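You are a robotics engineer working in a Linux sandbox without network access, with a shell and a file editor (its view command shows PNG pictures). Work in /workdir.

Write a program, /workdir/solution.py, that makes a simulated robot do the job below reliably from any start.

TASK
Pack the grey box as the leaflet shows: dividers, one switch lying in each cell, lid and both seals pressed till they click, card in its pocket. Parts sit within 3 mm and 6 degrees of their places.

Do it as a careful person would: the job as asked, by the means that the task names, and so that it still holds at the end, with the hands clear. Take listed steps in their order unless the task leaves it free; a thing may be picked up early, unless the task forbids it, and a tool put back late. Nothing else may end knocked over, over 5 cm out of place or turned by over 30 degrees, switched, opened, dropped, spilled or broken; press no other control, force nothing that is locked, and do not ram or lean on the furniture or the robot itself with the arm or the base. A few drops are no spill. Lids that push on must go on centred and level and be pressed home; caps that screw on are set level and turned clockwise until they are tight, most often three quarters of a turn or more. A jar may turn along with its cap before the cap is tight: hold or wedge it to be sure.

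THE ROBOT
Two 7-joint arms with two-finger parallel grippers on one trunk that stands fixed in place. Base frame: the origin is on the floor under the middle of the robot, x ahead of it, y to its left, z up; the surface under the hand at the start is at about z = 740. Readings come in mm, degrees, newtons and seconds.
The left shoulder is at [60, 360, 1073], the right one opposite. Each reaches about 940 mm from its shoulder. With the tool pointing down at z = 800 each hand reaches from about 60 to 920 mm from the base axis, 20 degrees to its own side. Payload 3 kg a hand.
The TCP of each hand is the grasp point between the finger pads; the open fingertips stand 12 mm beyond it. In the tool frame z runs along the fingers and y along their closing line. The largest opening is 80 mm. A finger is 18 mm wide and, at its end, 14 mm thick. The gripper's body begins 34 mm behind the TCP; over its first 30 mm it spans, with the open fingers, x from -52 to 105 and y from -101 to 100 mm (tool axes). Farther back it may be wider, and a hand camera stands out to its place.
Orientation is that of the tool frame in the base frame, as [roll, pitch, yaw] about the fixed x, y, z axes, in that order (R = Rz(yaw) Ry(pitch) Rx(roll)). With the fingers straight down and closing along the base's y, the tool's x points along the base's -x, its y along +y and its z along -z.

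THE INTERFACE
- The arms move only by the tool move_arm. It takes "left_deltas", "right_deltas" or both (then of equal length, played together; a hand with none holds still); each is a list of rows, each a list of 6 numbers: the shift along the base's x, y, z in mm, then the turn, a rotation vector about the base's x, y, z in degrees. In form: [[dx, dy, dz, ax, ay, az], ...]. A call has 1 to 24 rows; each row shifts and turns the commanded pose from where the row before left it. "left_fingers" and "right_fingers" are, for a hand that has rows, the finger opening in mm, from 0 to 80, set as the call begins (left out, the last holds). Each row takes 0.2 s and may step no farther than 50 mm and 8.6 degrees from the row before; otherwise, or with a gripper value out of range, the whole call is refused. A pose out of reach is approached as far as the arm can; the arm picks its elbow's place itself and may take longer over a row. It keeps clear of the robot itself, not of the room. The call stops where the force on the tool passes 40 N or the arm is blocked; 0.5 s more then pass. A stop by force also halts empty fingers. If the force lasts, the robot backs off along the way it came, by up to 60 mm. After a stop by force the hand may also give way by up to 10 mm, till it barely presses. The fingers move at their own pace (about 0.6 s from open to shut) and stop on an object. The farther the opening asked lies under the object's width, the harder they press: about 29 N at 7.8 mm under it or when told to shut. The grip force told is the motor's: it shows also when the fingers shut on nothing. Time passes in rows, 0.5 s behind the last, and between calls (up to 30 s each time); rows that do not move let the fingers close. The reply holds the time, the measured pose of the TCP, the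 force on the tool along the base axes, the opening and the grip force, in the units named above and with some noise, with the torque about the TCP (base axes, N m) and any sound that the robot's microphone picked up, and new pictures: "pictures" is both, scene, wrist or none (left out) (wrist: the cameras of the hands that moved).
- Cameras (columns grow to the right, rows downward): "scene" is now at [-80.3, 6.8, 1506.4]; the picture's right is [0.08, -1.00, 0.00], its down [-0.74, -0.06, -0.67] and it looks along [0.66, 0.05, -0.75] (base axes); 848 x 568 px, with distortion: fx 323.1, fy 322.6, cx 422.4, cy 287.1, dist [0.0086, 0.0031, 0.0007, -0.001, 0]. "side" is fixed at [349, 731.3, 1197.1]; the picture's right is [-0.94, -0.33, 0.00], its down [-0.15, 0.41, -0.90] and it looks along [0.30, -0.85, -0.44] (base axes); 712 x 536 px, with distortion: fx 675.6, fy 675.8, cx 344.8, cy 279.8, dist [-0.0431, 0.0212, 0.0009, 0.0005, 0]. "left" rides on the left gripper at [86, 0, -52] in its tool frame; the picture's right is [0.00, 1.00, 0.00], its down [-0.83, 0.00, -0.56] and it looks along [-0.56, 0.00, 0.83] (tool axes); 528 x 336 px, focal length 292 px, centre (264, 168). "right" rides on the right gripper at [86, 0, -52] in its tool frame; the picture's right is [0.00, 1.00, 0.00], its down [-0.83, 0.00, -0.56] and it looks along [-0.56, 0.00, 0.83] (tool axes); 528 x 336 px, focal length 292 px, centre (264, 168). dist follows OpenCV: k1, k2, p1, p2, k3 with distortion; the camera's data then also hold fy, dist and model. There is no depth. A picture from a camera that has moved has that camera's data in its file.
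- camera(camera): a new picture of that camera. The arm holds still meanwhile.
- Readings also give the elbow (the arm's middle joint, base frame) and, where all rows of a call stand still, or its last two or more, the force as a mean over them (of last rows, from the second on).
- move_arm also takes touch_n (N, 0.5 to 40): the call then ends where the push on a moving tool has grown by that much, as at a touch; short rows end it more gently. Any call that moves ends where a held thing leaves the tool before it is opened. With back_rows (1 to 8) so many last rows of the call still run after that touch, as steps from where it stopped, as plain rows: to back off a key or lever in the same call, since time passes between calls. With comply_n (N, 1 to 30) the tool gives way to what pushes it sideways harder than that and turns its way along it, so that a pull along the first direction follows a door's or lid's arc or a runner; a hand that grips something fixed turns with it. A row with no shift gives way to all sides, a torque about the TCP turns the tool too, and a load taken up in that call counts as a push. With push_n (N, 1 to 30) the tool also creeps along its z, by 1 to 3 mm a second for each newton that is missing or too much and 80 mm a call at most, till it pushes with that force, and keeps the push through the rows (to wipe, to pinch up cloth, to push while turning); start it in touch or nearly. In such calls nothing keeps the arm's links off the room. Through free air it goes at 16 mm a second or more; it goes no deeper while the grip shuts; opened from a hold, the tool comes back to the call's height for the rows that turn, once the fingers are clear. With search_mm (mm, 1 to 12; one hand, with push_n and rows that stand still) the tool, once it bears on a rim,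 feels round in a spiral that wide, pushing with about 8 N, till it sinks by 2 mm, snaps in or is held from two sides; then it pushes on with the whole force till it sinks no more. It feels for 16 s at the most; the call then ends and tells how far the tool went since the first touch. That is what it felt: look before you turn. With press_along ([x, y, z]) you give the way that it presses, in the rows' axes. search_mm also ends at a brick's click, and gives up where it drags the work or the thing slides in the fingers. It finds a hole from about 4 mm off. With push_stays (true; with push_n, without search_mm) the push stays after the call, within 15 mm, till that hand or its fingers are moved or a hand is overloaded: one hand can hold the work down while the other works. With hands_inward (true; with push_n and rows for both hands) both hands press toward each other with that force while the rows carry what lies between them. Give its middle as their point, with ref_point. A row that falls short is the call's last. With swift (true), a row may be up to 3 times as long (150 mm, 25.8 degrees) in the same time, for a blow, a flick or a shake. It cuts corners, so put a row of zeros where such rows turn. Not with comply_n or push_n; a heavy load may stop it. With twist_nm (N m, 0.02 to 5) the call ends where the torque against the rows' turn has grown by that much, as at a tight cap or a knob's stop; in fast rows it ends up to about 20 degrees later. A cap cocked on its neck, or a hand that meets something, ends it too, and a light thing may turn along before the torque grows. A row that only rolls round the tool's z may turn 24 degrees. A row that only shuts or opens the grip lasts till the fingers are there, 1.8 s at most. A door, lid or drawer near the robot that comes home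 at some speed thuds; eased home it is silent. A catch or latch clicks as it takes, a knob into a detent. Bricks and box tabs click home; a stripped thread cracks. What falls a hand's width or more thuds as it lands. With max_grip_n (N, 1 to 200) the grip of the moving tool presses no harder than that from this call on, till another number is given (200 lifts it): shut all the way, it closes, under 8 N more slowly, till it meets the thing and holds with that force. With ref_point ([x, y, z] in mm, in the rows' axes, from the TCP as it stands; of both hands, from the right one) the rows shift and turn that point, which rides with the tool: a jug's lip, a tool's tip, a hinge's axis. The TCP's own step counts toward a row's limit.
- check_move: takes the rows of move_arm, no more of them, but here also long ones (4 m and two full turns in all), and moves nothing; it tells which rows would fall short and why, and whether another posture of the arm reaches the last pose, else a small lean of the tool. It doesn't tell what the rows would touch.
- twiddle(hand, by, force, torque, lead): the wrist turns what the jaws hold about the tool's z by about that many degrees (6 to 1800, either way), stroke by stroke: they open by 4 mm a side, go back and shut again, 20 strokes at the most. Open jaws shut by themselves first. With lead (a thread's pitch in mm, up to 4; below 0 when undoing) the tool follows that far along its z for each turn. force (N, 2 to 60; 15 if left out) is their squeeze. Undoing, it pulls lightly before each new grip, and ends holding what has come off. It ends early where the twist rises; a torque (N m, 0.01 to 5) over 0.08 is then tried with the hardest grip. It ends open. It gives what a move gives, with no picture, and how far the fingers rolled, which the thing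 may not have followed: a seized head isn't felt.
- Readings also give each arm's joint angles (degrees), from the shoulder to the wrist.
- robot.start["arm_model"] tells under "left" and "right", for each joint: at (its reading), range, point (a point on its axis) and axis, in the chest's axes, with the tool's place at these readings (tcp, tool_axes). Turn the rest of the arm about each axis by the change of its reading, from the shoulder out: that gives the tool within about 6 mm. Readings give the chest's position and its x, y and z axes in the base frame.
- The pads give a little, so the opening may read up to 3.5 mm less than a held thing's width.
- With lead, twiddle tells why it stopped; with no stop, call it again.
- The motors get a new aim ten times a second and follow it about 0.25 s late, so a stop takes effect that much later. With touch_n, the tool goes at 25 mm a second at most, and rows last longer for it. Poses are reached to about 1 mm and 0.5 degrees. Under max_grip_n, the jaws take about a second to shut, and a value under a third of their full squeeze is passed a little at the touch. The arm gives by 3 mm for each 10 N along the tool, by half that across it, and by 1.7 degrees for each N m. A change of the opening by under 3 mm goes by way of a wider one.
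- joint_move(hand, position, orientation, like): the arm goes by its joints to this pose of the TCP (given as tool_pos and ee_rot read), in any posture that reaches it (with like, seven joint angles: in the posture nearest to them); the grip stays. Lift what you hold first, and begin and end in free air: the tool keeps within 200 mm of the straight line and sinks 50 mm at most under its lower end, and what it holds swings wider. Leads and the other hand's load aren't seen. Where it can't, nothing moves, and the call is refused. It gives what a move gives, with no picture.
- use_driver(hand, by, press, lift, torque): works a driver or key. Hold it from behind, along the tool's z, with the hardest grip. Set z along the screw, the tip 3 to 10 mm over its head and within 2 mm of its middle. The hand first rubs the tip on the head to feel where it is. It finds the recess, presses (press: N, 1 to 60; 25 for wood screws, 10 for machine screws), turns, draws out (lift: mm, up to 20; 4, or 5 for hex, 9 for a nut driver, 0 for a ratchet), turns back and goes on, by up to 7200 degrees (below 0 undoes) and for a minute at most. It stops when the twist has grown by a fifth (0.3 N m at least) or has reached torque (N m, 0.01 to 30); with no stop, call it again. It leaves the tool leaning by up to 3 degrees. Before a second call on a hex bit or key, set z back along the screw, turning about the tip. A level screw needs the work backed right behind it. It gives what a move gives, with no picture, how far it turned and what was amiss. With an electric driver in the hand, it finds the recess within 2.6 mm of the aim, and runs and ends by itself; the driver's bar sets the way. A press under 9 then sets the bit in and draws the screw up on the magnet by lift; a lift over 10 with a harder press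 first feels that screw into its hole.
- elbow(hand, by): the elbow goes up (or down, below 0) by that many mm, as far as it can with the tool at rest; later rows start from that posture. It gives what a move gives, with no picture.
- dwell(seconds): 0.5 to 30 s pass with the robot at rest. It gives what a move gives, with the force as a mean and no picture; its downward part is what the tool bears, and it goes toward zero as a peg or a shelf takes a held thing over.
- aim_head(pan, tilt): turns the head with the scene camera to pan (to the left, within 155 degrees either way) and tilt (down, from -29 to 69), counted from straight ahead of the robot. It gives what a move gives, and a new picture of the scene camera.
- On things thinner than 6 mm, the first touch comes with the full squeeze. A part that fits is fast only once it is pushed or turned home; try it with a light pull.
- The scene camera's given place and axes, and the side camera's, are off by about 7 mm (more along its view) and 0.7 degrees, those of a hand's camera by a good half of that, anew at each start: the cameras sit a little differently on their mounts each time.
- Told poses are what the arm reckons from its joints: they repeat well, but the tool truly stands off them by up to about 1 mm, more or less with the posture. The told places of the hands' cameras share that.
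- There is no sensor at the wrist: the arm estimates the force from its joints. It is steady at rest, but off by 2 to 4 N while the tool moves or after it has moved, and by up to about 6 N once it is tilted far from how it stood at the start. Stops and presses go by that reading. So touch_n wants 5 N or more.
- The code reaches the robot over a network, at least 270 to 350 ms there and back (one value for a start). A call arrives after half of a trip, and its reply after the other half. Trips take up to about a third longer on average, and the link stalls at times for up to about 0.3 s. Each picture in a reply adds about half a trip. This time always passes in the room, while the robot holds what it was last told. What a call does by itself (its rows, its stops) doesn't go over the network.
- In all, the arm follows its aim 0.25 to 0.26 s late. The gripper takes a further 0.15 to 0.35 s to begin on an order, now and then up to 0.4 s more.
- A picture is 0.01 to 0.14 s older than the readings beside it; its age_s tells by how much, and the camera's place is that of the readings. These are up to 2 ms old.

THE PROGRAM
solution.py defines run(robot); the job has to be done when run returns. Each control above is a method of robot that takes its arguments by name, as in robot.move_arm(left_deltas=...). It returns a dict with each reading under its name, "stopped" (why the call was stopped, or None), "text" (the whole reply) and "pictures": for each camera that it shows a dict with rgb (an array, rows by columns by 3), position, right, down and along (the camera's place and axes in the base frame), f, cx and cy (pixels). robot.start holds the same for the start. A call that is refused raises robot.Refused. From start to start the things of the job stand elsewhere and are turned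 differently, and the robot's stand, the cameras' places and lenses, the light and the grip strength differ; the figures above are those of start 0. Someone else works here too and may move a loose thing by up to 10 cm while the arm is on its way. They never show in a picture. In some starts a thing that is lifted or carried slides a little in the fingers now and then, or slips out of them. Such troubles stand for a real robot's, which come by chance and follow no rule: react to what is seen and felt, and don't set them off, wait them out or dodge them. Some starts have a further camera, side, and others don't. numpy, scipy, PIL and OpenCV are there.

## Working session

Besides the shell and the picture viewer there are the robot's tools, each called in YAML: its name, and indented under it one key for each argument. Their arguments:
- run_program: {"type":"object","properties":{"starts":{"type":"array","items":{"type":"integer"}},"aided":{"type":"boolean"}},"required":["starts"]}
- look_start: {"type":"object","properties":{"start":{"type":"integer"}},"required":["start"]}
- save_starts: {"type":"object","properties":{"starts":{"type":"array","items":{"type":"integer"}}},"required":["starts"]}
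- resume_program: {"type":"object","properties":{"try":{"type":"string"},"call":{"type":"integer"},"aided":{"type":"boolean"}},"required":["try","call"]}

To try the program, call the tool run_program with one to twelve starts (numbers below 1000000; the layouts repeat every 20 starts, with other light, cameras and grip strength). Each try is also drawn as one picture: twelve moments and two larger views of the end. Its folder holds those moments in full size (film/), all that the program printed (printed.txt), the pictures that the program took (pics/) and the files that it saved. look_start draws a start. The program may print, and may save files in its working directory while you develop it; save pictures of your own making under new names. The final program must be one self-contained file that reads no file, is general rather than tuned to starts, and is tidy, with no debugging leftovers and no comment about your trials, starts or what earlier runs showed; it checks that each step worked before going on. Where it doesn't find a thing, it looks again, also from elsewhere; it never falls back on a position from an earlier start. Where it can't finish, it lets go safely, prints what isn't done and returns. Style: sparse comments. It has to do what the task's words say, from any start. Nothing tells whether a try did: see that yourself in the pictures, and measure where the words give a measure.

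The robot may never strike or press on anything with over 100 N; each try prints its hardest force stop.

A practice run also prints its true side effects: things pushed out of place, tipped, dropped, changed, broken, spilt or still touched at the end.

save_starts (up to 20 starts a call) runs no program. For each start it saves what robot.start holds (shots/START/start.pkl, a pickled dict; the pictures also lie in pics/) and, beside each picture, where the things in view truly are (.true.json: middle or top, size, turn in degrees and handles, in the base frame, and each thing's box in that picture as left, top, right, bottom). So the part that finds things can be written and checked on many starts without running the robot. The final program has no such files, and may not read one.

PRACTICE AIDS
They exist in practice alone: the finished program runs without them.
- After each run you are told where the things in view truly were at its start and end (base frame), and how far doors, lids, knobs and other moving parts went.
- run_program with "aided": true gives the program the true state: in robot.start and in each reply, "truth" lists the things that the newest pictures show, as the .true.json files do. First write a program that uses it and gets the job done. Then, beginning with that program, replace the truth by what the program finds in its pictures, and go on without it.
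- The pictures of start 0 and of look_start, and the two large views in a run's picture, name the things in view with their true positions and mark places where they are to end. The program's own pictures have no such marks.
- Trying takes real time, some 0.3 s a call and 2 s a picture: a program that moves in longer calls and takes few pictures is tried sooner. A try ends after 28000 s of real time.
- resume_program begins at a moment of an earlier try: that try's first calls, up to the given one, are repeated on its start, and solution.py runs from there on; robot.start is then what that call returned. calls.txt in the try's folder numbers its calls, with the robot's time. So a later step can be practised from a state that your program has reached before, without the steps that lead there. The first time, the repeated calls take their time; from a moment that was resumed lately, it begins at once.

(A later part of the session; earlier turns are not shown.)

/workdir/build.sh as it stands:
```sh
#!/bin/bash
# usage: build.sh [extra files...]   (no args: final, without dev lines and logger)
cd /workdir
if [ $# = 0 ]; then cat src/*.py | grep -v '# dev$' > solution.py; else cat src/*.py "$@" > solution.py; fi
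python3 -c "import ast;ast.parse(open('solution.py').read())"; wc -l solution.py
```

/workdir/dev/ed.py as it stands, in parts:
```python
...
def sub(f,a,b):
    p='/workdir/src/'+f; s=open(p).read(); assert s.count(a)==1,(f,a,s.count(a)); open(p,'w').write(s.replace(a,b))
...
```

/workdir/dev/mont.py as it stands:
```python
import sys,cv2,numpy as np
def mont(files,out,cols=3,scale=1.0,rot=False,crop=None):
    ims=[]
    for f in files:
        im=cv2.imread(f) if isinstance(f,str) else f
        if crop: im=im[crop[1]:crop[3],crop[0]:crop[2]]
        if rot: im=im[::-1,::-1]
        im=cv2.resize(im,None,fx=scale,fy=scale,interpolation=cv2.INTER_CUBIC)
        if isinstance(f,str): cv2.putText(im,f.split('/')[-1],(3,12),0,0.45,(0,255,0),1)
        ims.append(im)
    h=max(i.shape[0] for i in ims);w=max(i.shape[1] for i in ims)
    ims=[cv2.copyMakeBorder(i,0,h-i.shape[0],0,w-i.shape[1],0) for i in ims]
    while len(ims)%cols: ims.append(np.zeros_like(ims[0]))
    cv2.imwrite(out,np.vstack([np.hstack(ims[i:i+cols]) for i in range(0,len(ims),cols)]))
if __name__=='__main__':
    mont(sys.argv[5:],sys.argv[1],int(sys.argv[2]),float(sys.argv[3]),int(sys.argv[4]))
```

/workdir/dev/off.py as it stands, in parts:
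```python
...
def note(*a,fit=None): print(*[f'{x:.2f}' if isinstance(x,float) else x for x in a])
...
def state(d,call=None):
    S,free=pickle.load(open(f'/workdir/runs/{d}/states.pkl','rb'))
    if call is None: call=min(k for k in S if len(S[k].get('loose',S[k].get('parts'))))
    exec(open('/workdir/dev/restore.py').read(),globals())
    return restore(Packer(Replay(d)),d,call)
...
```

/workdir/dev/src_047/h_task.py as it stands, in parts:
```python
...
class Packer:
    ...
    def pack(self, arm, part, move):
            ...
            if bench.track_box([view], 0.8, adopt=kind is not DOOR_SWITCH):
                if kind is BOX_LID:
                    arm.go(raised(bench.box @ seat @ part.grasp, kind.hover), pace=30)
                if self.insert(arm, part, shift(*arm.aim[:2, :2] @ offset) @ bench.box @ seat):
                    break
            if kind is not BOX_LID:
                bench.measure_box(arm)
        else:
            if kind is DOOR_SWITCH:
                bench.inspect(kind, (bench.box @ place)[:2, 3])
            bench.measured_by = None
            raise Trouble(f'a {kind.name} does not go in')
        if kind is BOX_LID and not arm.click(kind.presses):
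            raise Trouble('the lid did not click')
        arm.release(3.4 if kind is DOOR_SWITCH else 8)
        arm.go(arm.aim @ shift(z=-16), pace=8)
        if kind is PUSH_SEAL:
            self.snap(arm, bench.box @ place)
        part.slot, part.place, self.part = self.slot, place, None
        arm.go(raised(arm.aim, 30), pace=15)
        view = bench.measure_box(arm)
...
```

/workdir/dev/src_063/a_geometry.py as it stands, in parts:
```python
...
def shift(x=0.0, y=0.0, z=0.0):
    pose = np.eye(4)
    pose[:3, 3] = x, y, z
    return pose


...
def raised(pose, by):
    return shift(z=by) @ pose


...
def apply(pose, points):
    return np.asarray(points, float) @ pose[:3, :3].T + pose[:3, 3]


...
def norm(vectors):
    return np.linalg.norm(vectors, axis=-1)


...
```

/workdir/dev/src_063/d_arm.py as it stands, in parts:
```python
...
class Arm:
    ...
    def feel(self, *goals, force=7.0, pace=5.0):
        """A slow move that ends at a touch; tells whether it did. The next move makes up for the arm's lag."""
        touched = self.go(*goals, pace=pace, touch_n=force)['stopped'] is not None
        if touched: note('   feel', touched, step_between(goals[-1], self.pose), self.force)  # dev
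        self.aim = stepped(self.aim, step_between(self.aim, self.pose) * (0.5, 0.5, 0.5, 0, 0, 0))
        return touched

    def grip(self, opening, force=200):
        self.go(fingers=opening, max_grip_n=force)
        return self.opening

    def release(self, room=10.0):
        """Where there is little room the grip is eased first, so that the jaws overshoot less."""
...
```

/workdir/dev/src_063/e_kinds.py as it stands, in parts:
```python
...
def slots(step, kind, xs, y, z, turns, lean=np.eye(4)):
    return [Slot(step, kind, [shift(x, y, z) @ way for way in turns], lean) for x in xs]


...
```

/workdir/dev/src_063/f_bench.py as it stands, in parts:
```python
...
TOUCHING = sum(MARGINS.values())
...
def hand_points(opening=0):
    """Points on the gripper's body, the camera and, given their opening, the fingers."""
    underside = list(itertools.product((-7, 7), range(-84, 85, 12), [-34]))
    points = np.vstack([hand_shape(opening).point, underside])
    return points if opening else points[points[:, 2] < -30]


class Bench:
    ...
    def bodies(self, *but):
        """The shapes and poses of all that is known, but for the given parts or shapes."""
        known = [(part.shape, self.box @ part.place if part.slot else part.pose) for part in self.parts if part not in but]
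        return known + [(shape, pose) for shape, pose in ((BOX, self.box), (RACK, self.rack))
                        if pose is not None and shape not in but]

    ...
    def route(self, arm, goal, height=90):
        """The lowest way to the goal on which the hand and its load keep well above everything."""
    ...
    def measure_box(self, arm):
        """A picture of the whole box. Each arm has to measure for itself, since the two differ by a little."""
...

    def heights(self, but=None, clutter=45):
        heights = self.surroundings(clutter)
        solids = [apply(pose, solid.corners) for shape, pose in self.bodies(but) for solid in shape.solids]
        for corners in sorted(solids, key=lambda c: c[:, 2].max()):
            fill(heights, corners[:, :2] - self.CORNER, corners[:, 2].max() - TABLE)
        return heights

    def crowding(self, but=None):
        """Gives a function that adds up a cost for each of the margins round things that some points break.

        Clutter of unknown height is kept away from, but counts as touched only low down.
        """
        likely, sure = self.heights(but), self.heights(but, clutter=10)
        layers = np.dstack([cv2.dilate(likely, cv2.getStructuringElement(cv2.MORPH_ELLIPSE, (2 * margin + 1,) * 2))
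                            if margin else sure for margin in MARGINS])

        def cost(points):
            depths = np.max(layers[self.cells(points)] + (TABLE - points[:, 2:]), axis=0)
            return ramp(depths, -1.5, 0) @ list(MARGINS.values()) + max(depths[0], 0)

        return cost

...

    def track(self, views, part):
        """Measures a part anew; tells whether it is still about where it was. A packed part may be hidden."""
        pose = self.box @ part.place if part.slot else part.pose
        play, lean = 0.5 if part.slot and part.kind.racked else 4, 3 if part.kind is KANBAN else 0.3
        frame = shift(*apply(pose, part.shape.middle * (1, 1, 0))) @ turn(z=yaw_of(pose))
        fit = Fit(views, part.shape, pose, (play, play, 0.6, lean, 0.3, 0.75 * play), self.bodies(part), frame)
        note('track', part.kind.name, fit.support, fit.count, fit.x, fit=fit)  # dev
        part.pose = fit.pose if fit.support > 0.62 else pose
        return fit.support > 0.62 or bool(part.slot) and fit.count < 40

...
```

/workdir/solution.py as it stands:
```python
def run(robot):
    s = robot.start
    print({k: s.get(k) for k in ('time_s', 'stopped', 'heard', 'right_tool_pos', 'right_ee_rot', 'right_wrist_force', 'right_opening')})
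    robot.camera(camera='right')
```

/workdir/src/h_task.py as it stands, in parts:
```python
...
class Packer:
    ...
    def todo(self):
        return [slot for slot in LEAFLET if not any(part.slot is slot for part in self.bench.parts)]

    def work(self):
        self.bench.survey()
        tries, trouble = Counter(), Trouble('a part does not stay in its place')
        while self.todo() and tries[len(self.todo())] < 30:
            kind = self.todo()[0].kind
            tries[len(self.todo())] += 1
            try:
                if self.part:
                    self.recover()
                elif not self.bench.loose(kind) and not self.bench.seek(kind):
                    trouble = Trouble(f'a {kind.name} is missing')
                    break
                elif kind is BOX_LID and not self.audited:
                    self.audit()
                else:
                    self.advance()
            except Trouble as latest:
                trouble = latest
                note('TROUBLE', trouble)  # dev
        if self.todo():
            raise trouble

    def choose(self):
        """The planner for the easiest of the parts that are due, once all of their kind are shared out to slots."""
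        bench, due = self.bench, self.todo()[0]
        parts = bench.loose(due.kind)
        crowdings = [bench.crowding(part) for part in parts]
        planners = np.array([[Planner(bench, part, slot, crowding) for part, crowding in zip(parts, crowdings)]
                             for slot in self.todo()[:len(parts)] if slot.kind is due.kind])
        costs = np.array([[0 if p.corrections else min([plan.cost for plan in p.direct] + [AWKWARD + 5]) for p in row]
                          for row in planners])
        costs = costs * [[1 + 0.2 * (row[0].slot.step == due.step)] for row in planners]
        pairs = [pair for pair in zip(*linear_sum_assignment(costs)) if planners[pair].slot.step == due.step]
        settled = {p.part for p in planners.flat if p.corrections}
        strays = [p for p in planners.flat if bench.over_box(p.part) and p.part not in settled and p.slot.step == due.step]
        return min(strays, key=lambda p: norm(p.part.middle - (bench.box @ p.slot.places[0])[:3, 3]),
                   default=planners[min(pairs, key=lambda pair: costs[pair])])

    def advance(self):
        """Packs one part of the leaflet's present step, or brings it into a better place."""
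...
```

resume_program:
  try: "063_start219"
  call: 45

```text
start 219: the program ran to its end; ended at 125 s after 1 calls; force stops 0; side effects: none; picture: runs/065_start219/film.png
truly, at the start (base frame, mm): grey returnable box middle [725.0, -158.0, 760.0], turned -79.0 degrees; short divider middle [519.0, -248.0, 759.0], turned -90.0 degrees; short divider middle [485.0, -248.0, 759.0], turned -90.0 degrees; long divider middle [553.0, -248.0, 759.0], turned -90.0 degrees; finished switch middle [616.0, 95.0, 751.0], turned -4.0 degrees; finished switch middle [617.0, 15.0, 751.0], turned -2.0 degrees; finished switch middle [694.0, 86.0, 751.0], turned 1.0 degrees; finished switch middle [706.0, 13.0, 751.0], turned -1.0 degrees; finished switch middle [843.0, 179.0, 751.0], turned 94.0 degrees; finished switch middle [780.0, 107.0, 751.0], turned 81.0 degrees; pink kanban card middle [450.0, -248.0, 768.0], turned -90.0 degrees; yellow box lid middle [499.0, 20.0, 753.0], turned -90.0 degrees; red push seal middle [474.0, -134.0, 752.0], turned -110.0 degrees; red push seal middle [639.0, -335.0, 752.0], turned 140.0 degrees; white glide track middle [688.0, 223.0, 759.0], turned -90.0 degrees; grey pipe rail middle [686.0, 300.0, 760.0], turned 0.0 degrees
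truly, at the end (base frame, mm): grey returnable box middle [724.0, -159.0, 760.0], turned -79.0 degrees; short divider middle [626.0, -220.0, 756.0], turned 161.0 degrees; short divider middle [485.0, -248.0, 759.0], turned -90.0 degrees; long divider middle [553.0, -248.0, 759.0], turned -90.0 degrees; finished switch middle [616.0, 95.0, 751.0], turned -4.0 degrees; finished switch middle [617.0, 15.0, 751.0], turned -2.0 degrees; finished switch middle [694.0, 86.0, 751.0], turned 1.0 degrees; finished switch middle [706.0, 13.0, 751.0], turned -1.0 degrees; finished switch middle [843.0, 179.0, 751.0], turned 94.0 degrees; finished switch middle [780.0, 107.0, 751.0], turned 81.0 degrees; pink kanban card middle [450.0, -248.0, 768.0], turned -90.0 degrees; yellow box lid middle [499.0, 20.0, 753.0], turned -90.0 degrees; red push seal middle [474.0, -134.0, 752.0], turned -110.0 degrees; red push seal middle [639.0, -335.0, 752.0], turned 140.0 degrees; short blue post middle [532.0, 548.0, 775.0], turned -90.0 degrees; black pipe saddle middle [460.0, 554.0, 762.0], turned -84.0 degrees
{'time_s': 124.4, 'stopped': None, 'heard': None, 'right_tool_pos': [611.2, -214.2, 773.3], 'right_ee_rot': [179.9, 0.6, 161.0], 'right_wrist_force': [1.1, 0.5, 1.0], 'right_opening': 12.2}
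```

```bash
cd /workdir; sed -n 122,176p runs/063_start219/calls.txt | tr '\n' ';' | sed 's/ s move_arm//g; s/ s check_move/c/g'
```

```text
122 269.7;123 270.8;124 272.6;125 275.0;126 277.0;127 278.9;128 280.1;129 281.4;130 285.7;131 287.2c;132 289.4;133 291.4;134 293.5;135 295.1;136 296.5;137 298.0;138 298.4c;139 302.2;140 304.0;141 305.2;142 307.4;143 309.5;144 313.5;145 317.0;146 320.4;147 348.5;148 352.2;149 353.7;150 354.9;151 357.2;152 359.2;153 363.1;154 367.9;155 369.6;156 370.8;157 372.8;158 374.2;159 376.4;160 380.4;161 384.1;162 385.7;163 386.9;164 388.7;165 390.4;166 392.1;167 393.7;168 394.9;169 396.2;170 399.8;171 401.4c;172 403.4;173 405.8;174 408.4;175 410.1;176 412.1;
```

resume_program:
  try: "063_start219"
  call: 167

```text
start 219: the program ran to its end; ended at 394 s after 1 calls; force stops 0; side effects: none; picture: runs/066_start219/film.png
truly, at the start (base frame, mm): grey returnable box middle [725.0, -158.0, 760.0], turned -79.0 degrees; short divider middle [519.0, -248.0, 759.0], turned -90.0 degrees; short divider middle [485.0, -248.0, 759.0], turned -90.0 degrees; long divider middle [553.0, -248.0, 759.0], turned -90.0 degrees; finished switch middle [616.0, 95.0, 751.0], turned -4.0 degrees; finished switch middle [617.0, 15.0, 751.0], turned -2.0 degrees; finished switch middle [694.0, 86.0, 751.0], turned 1.0 degrees; finished switch middle [706.0, 13.0, 751.0], turned -1.0 degrees; finished switch middle [843.0, 179.0, 751.0], turned 94.0 degrees; finished switch middle [780.0, 107.0, 751.0], turned 81.0 degrees; pink kanban card middle [450.0, -248.0, 768.0], turned -90.0 degrees; yellow box lid middle [499.0, 20.0, 753.0], turned -90.0 degrees; red push seal middle [474.0, -134.0, 752.0], turned -110.0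 degrees; red push seal middle [639.0, -335.0, 752.0], turned 140.0 degrees; white glide track middle [688.0, 223.0, 759.0], turned -90.0 degrees; grey pipe rail middle [686.0, 300.0, 760.0], turned 0.0 degrees
truly, at the end (base frame, mm): grey returnable box middle [751.0, -168.0, 760.0], turned -78.0 degrees; short divider middle [763.0, -198.0, 760.0], turned -168.0 degrees; short divider middle [750.0, -135.0, 760.0], turned -168.0 degrees; long divider middle [756.0, -167.0, 760.0], turned -78.0 degrees; finished switch middle [616.0, 95.0, 751.0], turned -4.0 degrees; finished switch middle [785.0, -165.0, 755.0], turned -82.0 degrees; finished switch middle [694.0, 86.0, 751.0], turned 1.0 degrees; finished switch middle [706.0, 13.0, 751.0], turned -1.0 degrees; finished switch middle [843.0, 179.0, 751.0], turned 94.0 degrees; finished switch middle [780.0, 107.0, 751.0], turned 81.0 degrees; pink kanban card middle [450.0, -248.0, 768.0], turned -90.0 degrees; yellow box lid middle [499.0, 20.0, 753.0], turned -90.0 degrees; red push seal middle [474.0, -134.0, 752.0], turned -110.0 degrees; red push seal middle [639.0, -335.0, 752.0], turned 140.0 degrees; leaflet middle [951.0, -185.0, 873.0], turned -92.0 degrees; short blue post middle [532.0, 548.0, 775.0], turned -90.0 degrees
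{'time_s': 393.5, 'stopped': None, 'heard': None, 'right_tool_pos': [787.0, -176.3, 778.8], 'right_ee_rot': [-173.4, -1.2, 102.4], 'right_wrist_force': [-0.6, 0.8, 0.5], 'right_opening': 10.9}
```

```bash
cd /workdir; ./build.sh; cd dev; cat > rm.py <<'E'
from off import *
runs=sorted(glob.glob('/workdir/runs/06[12]_*'))+['/workdir/runs/060_start99','/workdir/runs/056_start79']
for d in runs:
    d=d.split('/')[-1]; P=state(d,40); b=P.bench; cr=b.crowding(); out=[]
    for slot in LEAFLET[3:6]:
        pts=apply(b.box@slot.places[0]@slot.lean@slot.kind.grasps[0].grasp,hand_points())
        out.append(next((x for x in range(-40,200,2) if cr(pts+(x,0,0))>=TOUCHING),None))
    print(int(d.split('start')[1])%20,out,end='; ')
E
python3 rm.py
```

```text
1826 solution.py
4 [110, 104, 94]; 5 [106, 106, 106]; 6 [92, 98, 104]; 7 [70, 72, 72]; 8 [116, 116, 116]; 9 [76, 82, 88]; 10 [70, 74, 78]; 11 [92, 98, 104]; 12 [108, 104, 98]; 13 [96, 104, 110]; 14 [118, 112, 106]; 15 [74, 78, 82]; 16 [90, 82, 72]; 17 [96, 102, 108]; 18 [94, 102, 110]; 19 [34, 18, 4]; 0 [56, 48, 42]; 1 [76, 64, 48]; 2 [64, 64, 68]; 3 [120, 110, 100]; 4 [108, 102, 94]; 5 [106, 106, 104]; 6 [92, 96, 102]; 7 [70, 72, 74]; 19 [32, 18, 4]; 19 [34, 20, 6]; 
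```

```bash
cd /workdir/dev && cat > e1.py <<'E'
from ed import *
sub('f_bench.py',"def heights(self, but=None, clutter=45):","def heights(self, *but, clutter=45):")
sub('f_bench.py',"for shape, pose in self.bodies(but) for solid","for shape, pose in self.bodies(*but) for solid")
sub('f_bench.py',"def crowding(self, but=None):","def crowding(self, *but):")
sub('f_bench.py',"self.heights(but), self.heights(but, clutter=10)","self.heights(*but), self.heights(*but, clutter=10)")
sub('f_bench.py','''    def track(self, views, part):''','''    def leeway(self, slots):
        """How far to slide the box toward the robot, so that the hand has room over these slots."""
        crowding, box = self.crowding(BOX, *filter(self.over_box, self.parts)), apply(raised(self.box, 2), BOX.point)
        hands = np.vstack([apply(self.box @ slot.places[0] @ slot.lean @ slot.kind.grasps[0].grasp, hand_points())
                           for slot in slots])
        slides = [np.zeros(3)]
        if crowding(hands) >= TOUCHING:
            slides += [slide for slide in map(np.array, itertools.product(range(-120, 0, 10), range(-60, 61, 20), [0]))
                       if all(crowding(box + share * slide) < TOUCHING for share in np.linspace(0.3, 1.05, 6))]
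        return min(slides, key=lambda slide: crowding(hands + 0.8 * slide) + norm(slide) / 30)

    def track(self, views, part):''')
sub('h_task.py','''                else:
                    self.advance()
''','''                else:
                    if kind is DOOR_SWITCH:
                        self.make_room()
                    self.advance()
''')
sub('h_task.py','''    def choose(self):''','''    def make_room(self):
        """Pulls the box by its front wall if it stands too near the leaflet."""
        bench = self.bench
        slide = bench.leeway([slot for slot in self.todo() if slot.kind is DOOR_SWITCH])
        if not slide.any():
            return
        note('PULL', slide)  # dev
        arm = self.arms[int(bench.box[1, 3] < 0)]
        bench.measure_box(arm)
        tool = min((bench.box @ shift(0, -56.5, 42) @ way @ DOWN for way in ALONG_Y), key=arm.strain)
        arm.go(*bench.route(arm, raised(tool, 25)), fingers=13, rest=2)
        if not arm.feel(tool):
            if 1 < arm.grip(0) < 4.5:
                arm.feel(shift(*slide) @ tool, force=15)
            arm.release()
        arm.go(raised(arm.aim, 40), pace=15)
        bench.measure_box(arm)

    def choose(self):''')
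E
python3 e1.py; cd ..; grep -n "^def norm" -A3 src/a_geometry.py; grep -n "crowding(\|heights(" src/*.py | grep -v "self.crowding(apply\| crowding(apply" | cut -c1-130
```

```text
69:def norm(vectors):
70-    return np.linalg.norm(vectors, axis=-1)
71-
72-
src/f_bench.py:51:        crowding, points = self.crowding(arm.load), hand_points(80)
src/f_bench.py:56:            if all(crowding(apply(raised(pose, -10), points)) < 1 for pose in arm.path(*way[:2], 20)):
src/f_bench.py:76:        crowding = self.crowding(arm.load)
src/f_bench.py:245:    def heights(self, *but, clutter=45):
src/f_bench.py:252:    def crowding(self, *but):
src/f_bench.py:257:        likely, sure = self.heights(*but), self.heights(*but, clutter=10)
src/f_bench.py:269:        room = cv2.distanceTransform(np.uint8(self.heights(part) == 0), cv2.DIST_L2, 5)
src/f_bench.py:275:        crowding, box = self.crowding(BOX, *filter(self.over_box, self.parts)), apply(raised(self.box, 2), BOX.
src/f_bench.py:279:        if crowding(hands) >= TOUCHING:
src/f_bench.py:281:                       if all(crowding(box + share * slide) < TOUCHING for share in np.linspace(0.3, 1.05, 6))]
src/f_bench.py:282:        return min(slides, key=lambda slide: crowding(hands + 0.8 * slide) + norm(slide) / 30)
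src/h_task.py:61:        crowdings = [bench.crowding(part) for part in parts]
src/h_task.py:114:            planner = Planner(self.bench, part, self.slot, self.bench.crowding(part))
```

```bash
cd /workdir; ./build.sh dev/logger.py
```

```text
1937 solution.py
```

resume_program:
  try: "063_start219"
  call: 47
  aided: true

```text
start 219: the program ran to its end; ended at 1938 s after 260 calls; force stops 0; side effects: none; picture: runs/067_start219/film.png
truly, at the start (base frame, mm): grey returnable box middle [725.0, -158.0, 760.0], turned -79.0 degrees; short divider middle [519.0, -248.0, 759.0], turned -90.0 degrees; short divider middle [485.0, -248.0, 759.0], turned -90.0 degrees; long divider middle [553.0, -248.0, 759.0], turned -90.0 degrees; finished switch middle [616.0, 95.0, 751.0], turned -4.0 degrees; finished switch middle [617.0, 15.0, 751.0], turned -2.0 degrees; finished switch middle [694.0, 86.0, 751.0], turned 1.0 degrees; finished switch middle [706.0, 13.0, 751.0], turned -1.0 degrees; finished switch middle [843.0, 179.0, 751.0], turned 94.0 degrees; finished switch middle [780.0, 107.0, 751.0], turned 81.0 degrees; pink kanban card middle [450.0, -248.0, 768.0], turned -90.0 degrees; yellow box lid middle [499.0, 20.0, 753.0], turned -90.0 degrees; red push seal middle [474.0, -134.0, 752.0], turned -110.0 degrees; red push seal middle [639.0, -335.0, 752.0], turned 140.0 degrees; white glide track middle [688.0, 223.0, 759.0], turned -90.0 degrees; grey pipe rail middle [686.0, 300.0, 760.0], turned 0.0 degrees
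truly, at the end (base frame, mm): grey returnable box middle [754.0, -167.0, 760.0], turned -79.0 degrees; short divider middle [753.0, -134.0, 760.0], turned -169.0 degrees; short divider middle [485.0, -248.0, 759.0], turned -90.0 degrees; long divider middle [553.0, -248.0, 759.0], turned -90.0 degrees; finished switch middle [616.0, 95.0, 751.0], turned -4.0 degrees; finished switch middle [617.0, 15.0, 751.0], turned -2.0 degrees; finished switch middle [694.0, 86.0, 751.0], turned 1.0 degrees; finished switch middle [706.0, 13.0, 751.0], turned -1.0 degrees; finished switch middle [843.0, 179.0, 751.0], turned 94.0 degrees; finished switch middle [780.0, 107.0, 751.0], turned 81.0 degrees; pink kanban card middle [450.0, -248.0, 768.0], turned -90.0 degrees; yellow box lid middle [499.0, 20.0, 753.0], turned -90.0 degrees; red push seal middle [474.0, -134.0, 752.0], turned -110.0 degrees; red push seal middle [639.0, -335.0, 752.0], turned 140.0 degrees; short blue post middle [532.0, 548.0, 775.0], turned -90.0 degrees; black pipe saddle middle [460.0, 554.0, 762.0], turned -84.0 degrees
truly, parts that move: second cover tip slides from 0 (shut) to 4 (open) mm: 0 at the start, 0 to 0 on the way, 0 at the end
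Stopped: a short divider is not where it was. Not done: the short dividers, the long divider, the back row of switches, the front row of switches, the lid, the seals, the card.
18 a short divider is out of reach; 33 a short divider is out of reach; 45 a short divider is not where it was; 116 a short divider is out of reach; 127 a short divider is out of reach; 157 a short divider is out of reach; 196 a short divider is not where it was; 203 a short divider is not where it was; 211 a short divider is not where it was; 218 a short divider is not where it was; 225 a short divider is not where it was; 233 a short divider is not where it was; 240 a short divider is not wher
cpu 913 s, calls 261
```

```bash
cd /workdir && ls && md5sum solution.py dev/final_063.py && diff -r src dev/src_063; wc -l src/*; cat build.sh
```

```text
build.sh
dev
pics
runs
shots
solution.py
src
start0
7db908a0478cb55133d15fcbdebefd15  solution.py
f95c0fad1a135fe56a8cc31ba70c6c6f  dev/final_063.py
diff -r src/f_bench.py dev/src_063/f_bench.py
245c245
<     def heights(self, *but, clutter=45):
---
>     def heights(self, but=None, clutter=45):
247c247
<         solids = [apply(pose, solid.corners) for shape, pose in self.bodies(*but) for solid in shape.solids]
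---
>         solids = [apply(pose, solid.corners) for shape, pose in self.bodies(but) for solid in shape.solids]
252c252
<     def crowding(self, *but):
---
>     def crowding(self, but=None):
257c257
<         likely, sure = self.heights(*but), self.heights(*but, clutter=10)
---
>         likely, sure = self.heights(but), self.heights(but, clutter=10)
272,282d271
< 
<     def leeway(self, slots):
<         """How far to slide the box toward the robot, so that the hand has room over these slots."""
<         crowding, box = self.crowding(BOX, *filter(self.over_box, self.parts)), apply(raised(self.box, 2), BOX.point)
<         hands = np.vstack([apply(self.box @ slot.places[0] @ slot.lean @ slot.kind.grasps[0].grasp, hand_points())
<                            for slot in slots])
<         slides = [np.zeros(3)]
<         if crowding(hands) >= TOUCHING:
<             slides += [slide for slide in map(np.array, itertools.product(range(-120, 0, 10), range(-60, 61, 20), [0]))
<                        if all(crowding(box + share * slide) < TOUCHING for share in np.linspace(0.3, 1.05, 6))]
<         return min(slides, key=lambda slide: crowding(hands + 0.8 * slide) + norm(slide) / 30)
diff -r src/h_task.py dev/src_063/h_task.py
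30,31d29
<                     if kind is DOOR_SWITCH:
<                         self.make_room()
38,55d35
< 
<     def make_room(self):
<         """Pulls the box by its front wall if it stands too near the leaflet."""
<         bench = self.bench
<         slide = bench.leeway([slot for slot in self.todo() if slot.kind is DOOR_SWITCH])
<         if not slide.any():
<             return
<         note('PULL', slide)  # dev
<         arm = self.arms[int(bench.box[1, 3] < 0)]
<         bench.measure_box(arm)
<         tool = min((bench.box @ shift(0, -56.5, 42) @ way @ DOWN for way in ALONG_Y), key=arm.strain)
<         arm.go(*bench.route(arm, raised(tool, 25)), fingers=13, rest=2)
<         if not arm.feel(tool):
<             if 1 < arm.grip(0) < 4.5:
<                 arm.feel(shift(*slide) @ tool, force=15)
<             arm.release()
<         arm.go(raised(arm.aim, 40), pace=15)
<         bench.measure_box(arm)
  206 src/a_geometry.py
   90 src/b_models.py
  415 src/c_vision.py
  160 src/d_arm.py
  132 src/e_kinds.py
  302 src/f_bench.py
  204 src/g_plan.py
  371 src/h_task.py
 1880 total
#!/bin/bash
# usage: build.sh [extra files...]   (no args: final, without dev lines and logger)
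cd /workdir
if [ $# = 0 ]; then cat src/*.py | grep -v '# dev$' > solution.py; else cat src/*.py "$@" > solution.py; fi
python3 -c "import ast;ast.parse(open('solution.py').read())"; wc -l solution.py
```

```bash
cd /workdir && cat src/h_task.py
```

```text
# ---------------------------------------------------------------- the job

class Packer:
    def __init__(self, robot):
        self.arms = [Arm(robot, 'left'), Arm(robot, 'right')]
        self.bench = Bench(self.arms)
        self.part = self.slot = None
        self.audited = False

    def todo(self):
        return [slot for slot in LEAFLET if not any(part.slot is slot for part in self.bench.parts)]

    def work(self):
        self.bench.survey()
        tries, trouble = Counter(), Trouble('a part does not stay in its place')
        while self.todo() and tries[len(self.todo())] < 30:
            kind = self.todo()[0].kind
            tries[len(self.todo())] += 1
            try:
                if self.part:
                    self.recover()
                elif not self.bench.loose(kind) and not self.bench.seek(kind):
                    trouble = Trouble(f'a {kind.name} is missing')
                    break
                elif kind is BOX_LID and not self.audited:
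                    self.audit()
                else:
                    if kind is DOOR_SWITCH:
                        self.make_room()
                    self.advance()
            except Trouble as latest:
                trouble = latest
                note('TROUBLE', trouble)  # dev
        if self.todo():
            raise trouble

    def make_room(self):
        """Pulls the box by its front wall if it stands too near the leaflet."""
        bench = self.bench
        slide = bench.leeway([slot for slot in self.todo() if slot.kind is DOOR_SWITCH])
        if not slide.any():
            return
        note('PULL', slide)  # dev
        arm = self.arms[int(bench.box[1, 3] < 0)]
        bench.measure_box(arm)
        tool = min((bench.box @ shift(0, -56.5, 42) @ way @ DOWN for way in ALONG_Y), key=arm.strain)
        arm.go(*bench.route(arm, raised(tool, 25)), fingers=13, rest=2)
        if not arm.feel(tool):
            if 1 < arm.grip(0) < 4.5:
                arm.feel(shift(*slide) @ tool, force=15)
            arm.release()
        arm.go(raised(arm.aim, 40), pace=15)
        bench.measure_box(arm)

    def choose(self):
        """The planner for the easiest of the parts that are due, once all of their kind are shared out to slots."""
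        bench, due = self.bench, self.todo()[0]
        parts = bench.loose(due.kind)
        crowdings = [bench.crowding(part) for part in parts]
        planners = np.array([[Planner(bench, part, slot, crowding) for part, crowding in zip(parts, crowdings)]
                             for slot in self.todo()[:len(parts)] if slot.kind is due.kind])
        costs = np.array([[0 if p.corrections else min([plan.cost for plan in p.direct] + [AWKWARD + 5]) for p in row]
                          for row in planners])
        costs = costs * [[1 + 0.2 * (row[0].slot.step == due.step)] for row in planners]
        pairs = [pair for pair in zip(*linear_sum_assignment(costs)) if planners[pair].slot.step == due.step]
        settled = {p.part for p in planners.flat if p.corrections}
        strays = [p for p in planners.flat if bench.over_box(p.part) and p.part not in settled and p.slot.step == due.step]
        return min(strays, key=lambda p: norm(p.part.middle - (bench.box @ p.slot.places[0])[:3, 3]),
                   default=planners[min(pairs, key=lambda pair: costs[pair])])

    def advance(self):
        """Packs one part of the leaflet's present step, or brings it into a better place."""
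        planner = self.choose()
        part, self.part, self.slot, self.audited = planner.part, planner.part, planner.slot, False
        for plan in planner.plans():
            note('PLAN', part.kind.name, plan.move.how, plan.cost, plan.arm.side, six_of(part.pose)[[0, 1, 5]], six_of(plan.move.goal)[[0, 1, 5]], 'hold', plan.hold.width, yaw_of(plan.hold.grasp @ DOWN).round(), norm(lean_of(part.pose @ plan.hold.grasp)).round())  # dev
            self.bench.use(plan.arm)
            start, end = part.pose @ plan.hold.grasp, self.goal_of(plan.move) @ plan.hold.grasp
            if plan.arm.reaches(start @ shift(z=-70), start, raised(start, 60), raised(end, 60), end):
                if self.bench.measured_by is not plan.arm and not self.bench.over_box(part):
                    self.bench.measure_box(plan.arm)
                if plan.move.how == 'drag':
                    self.drag(plan.arm, part, plan.hold.grasp, plan.move.goal)
                    return
                self.pick(plan.arm, part, plan.hold)
                self.bring(part, may_pack=plan.move.how != 'set down')
                self.part = None
                return
        raise Trouble(f'a {part.kind.name} is out of reach')

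    def goal_of(self, move):
        return self.bench.box @ move.goal if move.how == 'pack' else move.goal

    def within_reach(self, arm, part, move):
        """For a handover the part is brought there first, since the other arm's way depends on this one."""
        tool = self.goal_of(move) @ part.grasp
        if not arm.reaches(*arm.way(tool, 90), tool @ shift(z=-STAND_OFF if move.hold else 0)):
            return False
        if not move.hold:
            return True
        arm.go(*self.bench.route(arm, tool), pace=30)
        taker, second = self.bench.other(arm), move.goal @ move.hold.grasp
        return taker.reaches(*taker.way(second @ shift(z=-STAND_OFF), 200), second)

    def bring(self, part, may_pack=True):
        """Goes on with a held part, as it now sits in the fingers, until the hands are empty."""
        for _ in range(6):
            arm = next((arm for arm in self.arms if arm.load), None)
            if not arm:
                return
            self.bench.use(arm)
            planner = Planner(self.bench, part, self.slot, self.bench.crowding(part))
            moves = planner.moves(arm, Hold(part.grasp, part.width), may_pack)
            move = next((move for move in moves if self.within_reach(arm, part, move)), None)
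            if not move:
                break
            note('MOVE', move.how, move.cost, arm.side, six_of(move.goal))  # dev
            {'pack': self.pack, 'set down': self.set_down, 'hand over': self.hand_over}[move.how](arm, part, move)
        raise Trouble(f'no way was found for a {part.kind.name}')

    def recover(self):
        self.bring(self.part, may_pack=False)
        self.find_again(self.part)

    def find_again(self, part):
        """The long divider is made sure of first, since it could pass for a short one."""
        self.bench.parts = [other for other in self.bench.parts if other is not part]
        for other in self.bench.loose(LONG_DIVIDER) if part.kind is SHORT_DIVIDER else ():
            self.find_again(other)
        self.part = part
        found, self.part = self.bench.seek(part.kind, part.pose), None
        if found:
            found.tried, found.corrections = part.tried, part.corrections
            self.admit(found)

    def admit(self, part):
        """Counts a part as packed if it lies well within the tolerance of a free place."""
        part.slot = None
        share = min((0.6 if part.kind is DOOR_SWITCH else 0.75) + 0.1 * part.corrections, 1)
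        for slot in self.todo():
            for place in slot.places if slot.kind is part.kind and not part.kind.presses else ():
                off = step_between(*(pose @ shift(*part.shape.middle) for pose in (self.bench.box @ place, part.pose)))
                if norm(off) < 15: note('ADMIT', part.kind.name, six_of(inv(self.bench.box @ place) @ part.pose))  # dev
                if max(norm(off[:3] / (3, 3, 5)), norm(off[3:] / 6)) < share:
                    part.slot, part.place = slot, place
                    return
        part.corrections += self.bench.over_box(part)

    def audit(self):
        """A last look at the switches before the lid hides them."""
        bench = self.bench
        views = bench.circle(*bench.box[:2, 3])
        if not bench.track_box(views):
            bench.measure_box(views[0].arm)
            return
        self.audited = True
        for part in [part for part in bench.parts if part.slot and part.kind is DOOR_SWITCH]:
            self.check(views, part)

    def drag(self, arm, part, grasp, goal):
        start = part.pose @ grasp
        step = step_between(start, goal @ grasp) * (1, 1, 0, 0, 0, 1)
        arm.go(*self.bench.route(arm, raised(start, 45)), fingers=0, rest=2)
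        part.tried.append((arm, 'drag'))
        touched = arm.feel(raised(start, 9)) or arm.feel(raised(start, -5), force=5, pace=2)
        if touched and (arm.pose - start)[2, 3] < 7.5:
            pressed = raised(arm.aim, -1.4)
            arm.go(pressed, stepped(pressed, step), pace=2, rest=2)
            part.pose = stepped(start, step) @ inv(grasp)
        arm.go(raised(arm.aim, 4), raised(arm.aim, 45), pace=10)

    def pick(self, arm, part, hold):
        bench = self.bench
        lookout = part.pose @ hold.grasp @ shift(z=-70)
        if hold.width <= 3:
            lookout = min((upright(*part.middle + (0, 0, 85), arm.twist(lookout)[0] + aside) for aside in (70, -70)), key=arm.strain)
        view = arm.look(*bench.route(arm, raised(lookout, max(0, TABLE + 90 - lookout[2, 3]))), fingers=80)
        if bench.over_box(part):
            bench.track_box([view], 1.5)
        if not bench.track([view], part):
            raise Trouble(f'a {part.kind.name} is not where it was')
        bench.chart(view)
        part.tried.append((arm, id(hold)))
        self.seize(arm, part, hold)
        part.tried.clear()
        if bench.over_box(part):
            self.draw_out(arm, 40)
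        else:
            arm.go(raised(arm.aim, 20), pace=7)

    def draw_out(self, arm, height):
        """Lifts a part out of the box. If the box comes along, it is set down again."""
        start = arm.aim
        view = arm.look(raised(start, height), pace=7)
        if arm.load.kind not in (*DIVIDERS, DOOR_SWITCH) or self.bench.track_box([view], 4, adopt=False):
            return
        arm.feel(start)
        with suppress(Trouble):
            self.unwedge(arm, arm.load)
        arm.release(4)
        arm.go(arm.aim @ shift(z=-70), pace=20)
        raise Trouble('a part is wedged in the box')

    def unwedge(self, arm, part):
        """While the other hand holds the box by a lug, turns the part the way that makes it narrower across the box."""
        box, helper = self.bench.box, self.bench.other(arm)
        end = np.sign(box[1, 0]) * helper.sign
        tool = min((box @ shift(110 * end, 0, 31) @ turn(y=30 * end) @ way @ DOWN for way in ALONG_Y), key=helper.strain)
        way = helper.way(tool @ shift(z=-70), 150)
        if helper.reaches(*way, tool):
            helper.go(*way, fingers=42)
            if not helper.feel(tool) and helper.grip(0) > 20:
                corners = sorted(apply(part.pose, part.shape.corners), key=lambda corner: corner @ box[:3, 1])
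                axis = unit(np.cross(box[:3, 1], corners[-1] - corners[0]))
                arm.go(stepped(arm.aim, np.r_[0, 0, 8, 12 * axis]), pace=1)
            helper.grip(42)
            helper.go(way[-1], pace=20)

    def seize(self, arm, part, hold):
        tool = part.pose @ hold.grasp
        arm.go(tool @ shift(z=-70), tool @ shift(z=-45), fingers=hold.width + hold.room, rest=2)
        if not (arm.feel(tool @ shift(z=-15)) or arm.feel(tool)) or norm(step_between(tool, arm.pose)[:3]) < 2.5:
            if part.kind.racked and hold.width > 3:
                arm.feel(tool @ shift(z=6), force=5, pace=2)
            opening = arm.grip(0, 8 if part.kind is KANBAN and hold.width > 3 else 200)
            note('   grip', opening, arm.force)  # dev
            if max(hold.width - hold.give, 0.3) < opening < hold.width + 1.5:
                along_pads = six_of(inv(tool) @ arm.pose) * (1, 0, 1, 0, 1, 0)
                part.grasp, part.width, arm.load = hold.grasp @ nudge(along_pads), hold.width, part
                return
            arm.grip(max(opening + 4, hold.width + hold.room))
        arm.go(arm.aim @ shift(z=-70), pace=20)
        raise Trouble(f'the fingers missed a {part.kind.name}')

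    def measure(self, view, part):
        """Finds how a part sits in the fingers, between which it may have slid or swung."""
        def fitted(pitch, spread):
            pads = view.tool @ shift(z=6)
            return Fit([view], part.shape, pads @ turn(y=pitch) @ shift(z=-6) @ inv(part.grasp), spread, frame=pads)

        slide, sag = {PUSH_SEAL: (0.4, 0.3), KANBAN: (0.8, 4)}.get(part.kind, (1, 0.3))
        fit = fitted(0, (slide, 0.5, sag, 0.3, 0.15 if part.kind.racked else 1, 0.3))
        note('held', part.kind.name, fit.support, fit.count, fit.x, view.opening, fit=fit)  # dev
        swung = [fitted(pitch, (max(1.5 * slide, sag), 0.5, 3, 0.3, 8, 0.3)) for pitch in (0, 15, -15, 30, -30)]
        fit = max([fit] + [f for f in swung if f.support > fit.support + 0.15], key=lambda f: f.evidence)
        if fit in swung: note('  SWUNG', fit.support, fit.count, six_of(inv(view.tool) @ fit.pose @ part.grasp), fit=fit)  # dev
        part.pose, part.grasp = fit.pose, inv(fit.pose) @ view.tool

    def carry(self, arm, part, pose):
        view = arm.look(*self.bench.route(arm, pose @ part.grasp), pace=30)
        self.measure(view, part)
        return view

    def lower(self, arm, part, goal, stages):
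        for x, y, height in stages:
            if arm.feel(raised(goal @ shift(x, y) @ part.grasp, height)):
                break

    def set_down(self, arm, part, move):
        self.carry(arm, part, raised(move.goal, 55))
        self.lower(arm, part, move.goal, descent(25, 10, -1.5))
        if part.kind.racked and tilt_of(move.goal) < 1:
            arm.press(12)
        arm.release()
        arm.go(arm.aim @ shift(z=-45), pace=15)

    def hand_over(self, arm, part, move):
        """The taking hand looks at the part from two sides before it grips."""
        self.carry(arm, part, move.goal)
        taker, tool = self.bench.other(arm), part.pose @ move.hold.grasp
        aside = min((tool @ shift(z=-STAND_OFF) @ turn(z=roll) for roll in (60, -60)), key=taker.strain)
        views = [taker.look(*taker.way(aside, 200), fingers=80), taker.look(tool @ shift(z=-STAND_OFF), tool @ shift(z=-90))]
        for spread in ((2.5, 2.5, 2.5, 8, 8, 8), (1, 1, 1, 3, 3, 3)):
            fit = Fit(views, part.shape, part.pose, spread, [(hand_shape(part.width), arm.pose)])
            note('offered', fit.support, fit.count, fit.x, fit=fit)  # dev
            part.pose = fit.pose if fit.support > 0.6 else part.pose
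        taker.grip(move.hold.width + move.hold.room)
        self.seize(taker, part, move.hold)
        arm.release()
        arm.go(arm.aim @ shift(z=-STAND_OFF), pace=25)
        self.bench.measure_box(taker)

    def insert(self, arm, part, goal):
        """Lowers a part into its seat; tells whether it got there."""
        def gap():
            return (arm.pose - goal @ part.grasp)[2, 3]

        self.lower(arm, part, goal, part.kind.stages)
        note('   gap', gap())  # dev
        if part.kind in DIVIDERS and gap() < 14:
            arm.press(12)
        if part.kind in (BOX_LID, KANBAN) and 2 < gap() < 14:
            arm.press(7)
        if part.kind is BOX_LID and gap() > 3:
            self.measure(arm.look(), part)
        if gap() < {PUSH_SEAL: 7.5, DOOR_SWITCH: 6, KANBAN: 9}.get(part.kind, 3) or part.kind.presses and arm.clicked:
            return True
        self.draw_out(arm, part.kind.hover - gap())
        if part.kind in DIVIDERS:
            raise Trouble('a divider may have swung in the fingers, where the camera sees only its edge')
        return False

    def snap(self, arm, goal):
        """Presses on a seal with the shut fingers, since they would meet the lid first if they held it."""
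        top = goal[:3, 3] + (0, 0, SEAL.corners[:, 2].max())
        arm.go(shift(*top - arm.aim[:3, 3] + (0, 0, 9)) @ arm.aim @ shift(z=-12), fingers=0, rest=3)
        if not arm.click(PUSH_SEAL.presses):
            arm.go(raised(arm.aim, 35), pace=15)
            raise Trouble('a seal did not click')

    def pack(self, arm, part, move):
        bench, kind, place = self.bench, part.kind, move.goal
        seat = place @ self.slot.lean
        offsets = np.array([(0, 0), (0, 0), (0.9, 0.4), (-0.9, -0.4), (0.9, -0.4), (-0.9, 0.4)])
        for attempt, offset in enumerate(offsets * (3 if kind is PUSH_SEAL else 1)):
            view = self.carry(arm, part, shift(-110 * (kind is BOX_LID), 0, kind.hover) @ bench.box @ seat)
            if not kind.fits(part.grasp):
                return
            arm.clicked = False
            if bench.track_box([view], 0.8, adopt=kind is not DOOR_SWITCH):
                if kind is BOX_LID:
                    arm.go(raised(bench.box @ seat @ part.grasp, kind.hover), pace=30)
                if self.insert(arm, part, shift(*arm.aim[:2, :2] @ offset) @ bench.box @ seat):
                    break
            if kind is DOOR_SWITCH and not attempt and bench.inspect(kind, (bench.box @ place)[:2, 3]):
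                raise Trouble('a stray switch is in the way')
            if kind is not BOX_LID:
                bench.measure_box(arm)
        else:
            bench.measured_by = None
            raise Trouble(f'a {kind.name} does not go in')
        if kind is BOX_LID and not arm.click(kind.presses):
            raise Trouble('the lid did not click')
        arm.release(3.4 if kind is DOOR_SWITCH else 8)
        arm.go(arm.aim @ shift(z=-16), pace=8)
        if kind is PUSH_SEAL:
            self.snap(arm, bench.box @ place)
        part.slot, part.place, self.part = self.slot, place, None
        arm.go(raised(arm.aim, 30), pace=15)
        view = bench.measure_box(arm)
        note('DONE', kind.name)  # dev
        if not kind.presses:
            self.check([view], part)

    def check(self, views, part):
        if self.bench.track(views, part):
            self.admit(part)
        else:
            self.find_again(part)

    def finish(self):
        with suppress(Exception):
            self.bring(self.part, may_pack=False)
        for arm in self.arms:
            with suppress(Trouble, arm.robot.Refused):
                if arm.load:
                    arm.feel(raised(arm.aim, arm.table - arm.aim[2, 3]))
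                    arm.release()
                self.bench.park(arm)


def run(robot):
    packer = Packer(robot)
    try:
        packer.work()
    except Exception as trouble:
        steps = dict.fromkeys(slot.step for slot in packer.todo())
        print(f'Stopped: {trouble}. Not done: {", ".join(steps)}.')
    packer.finish()
```

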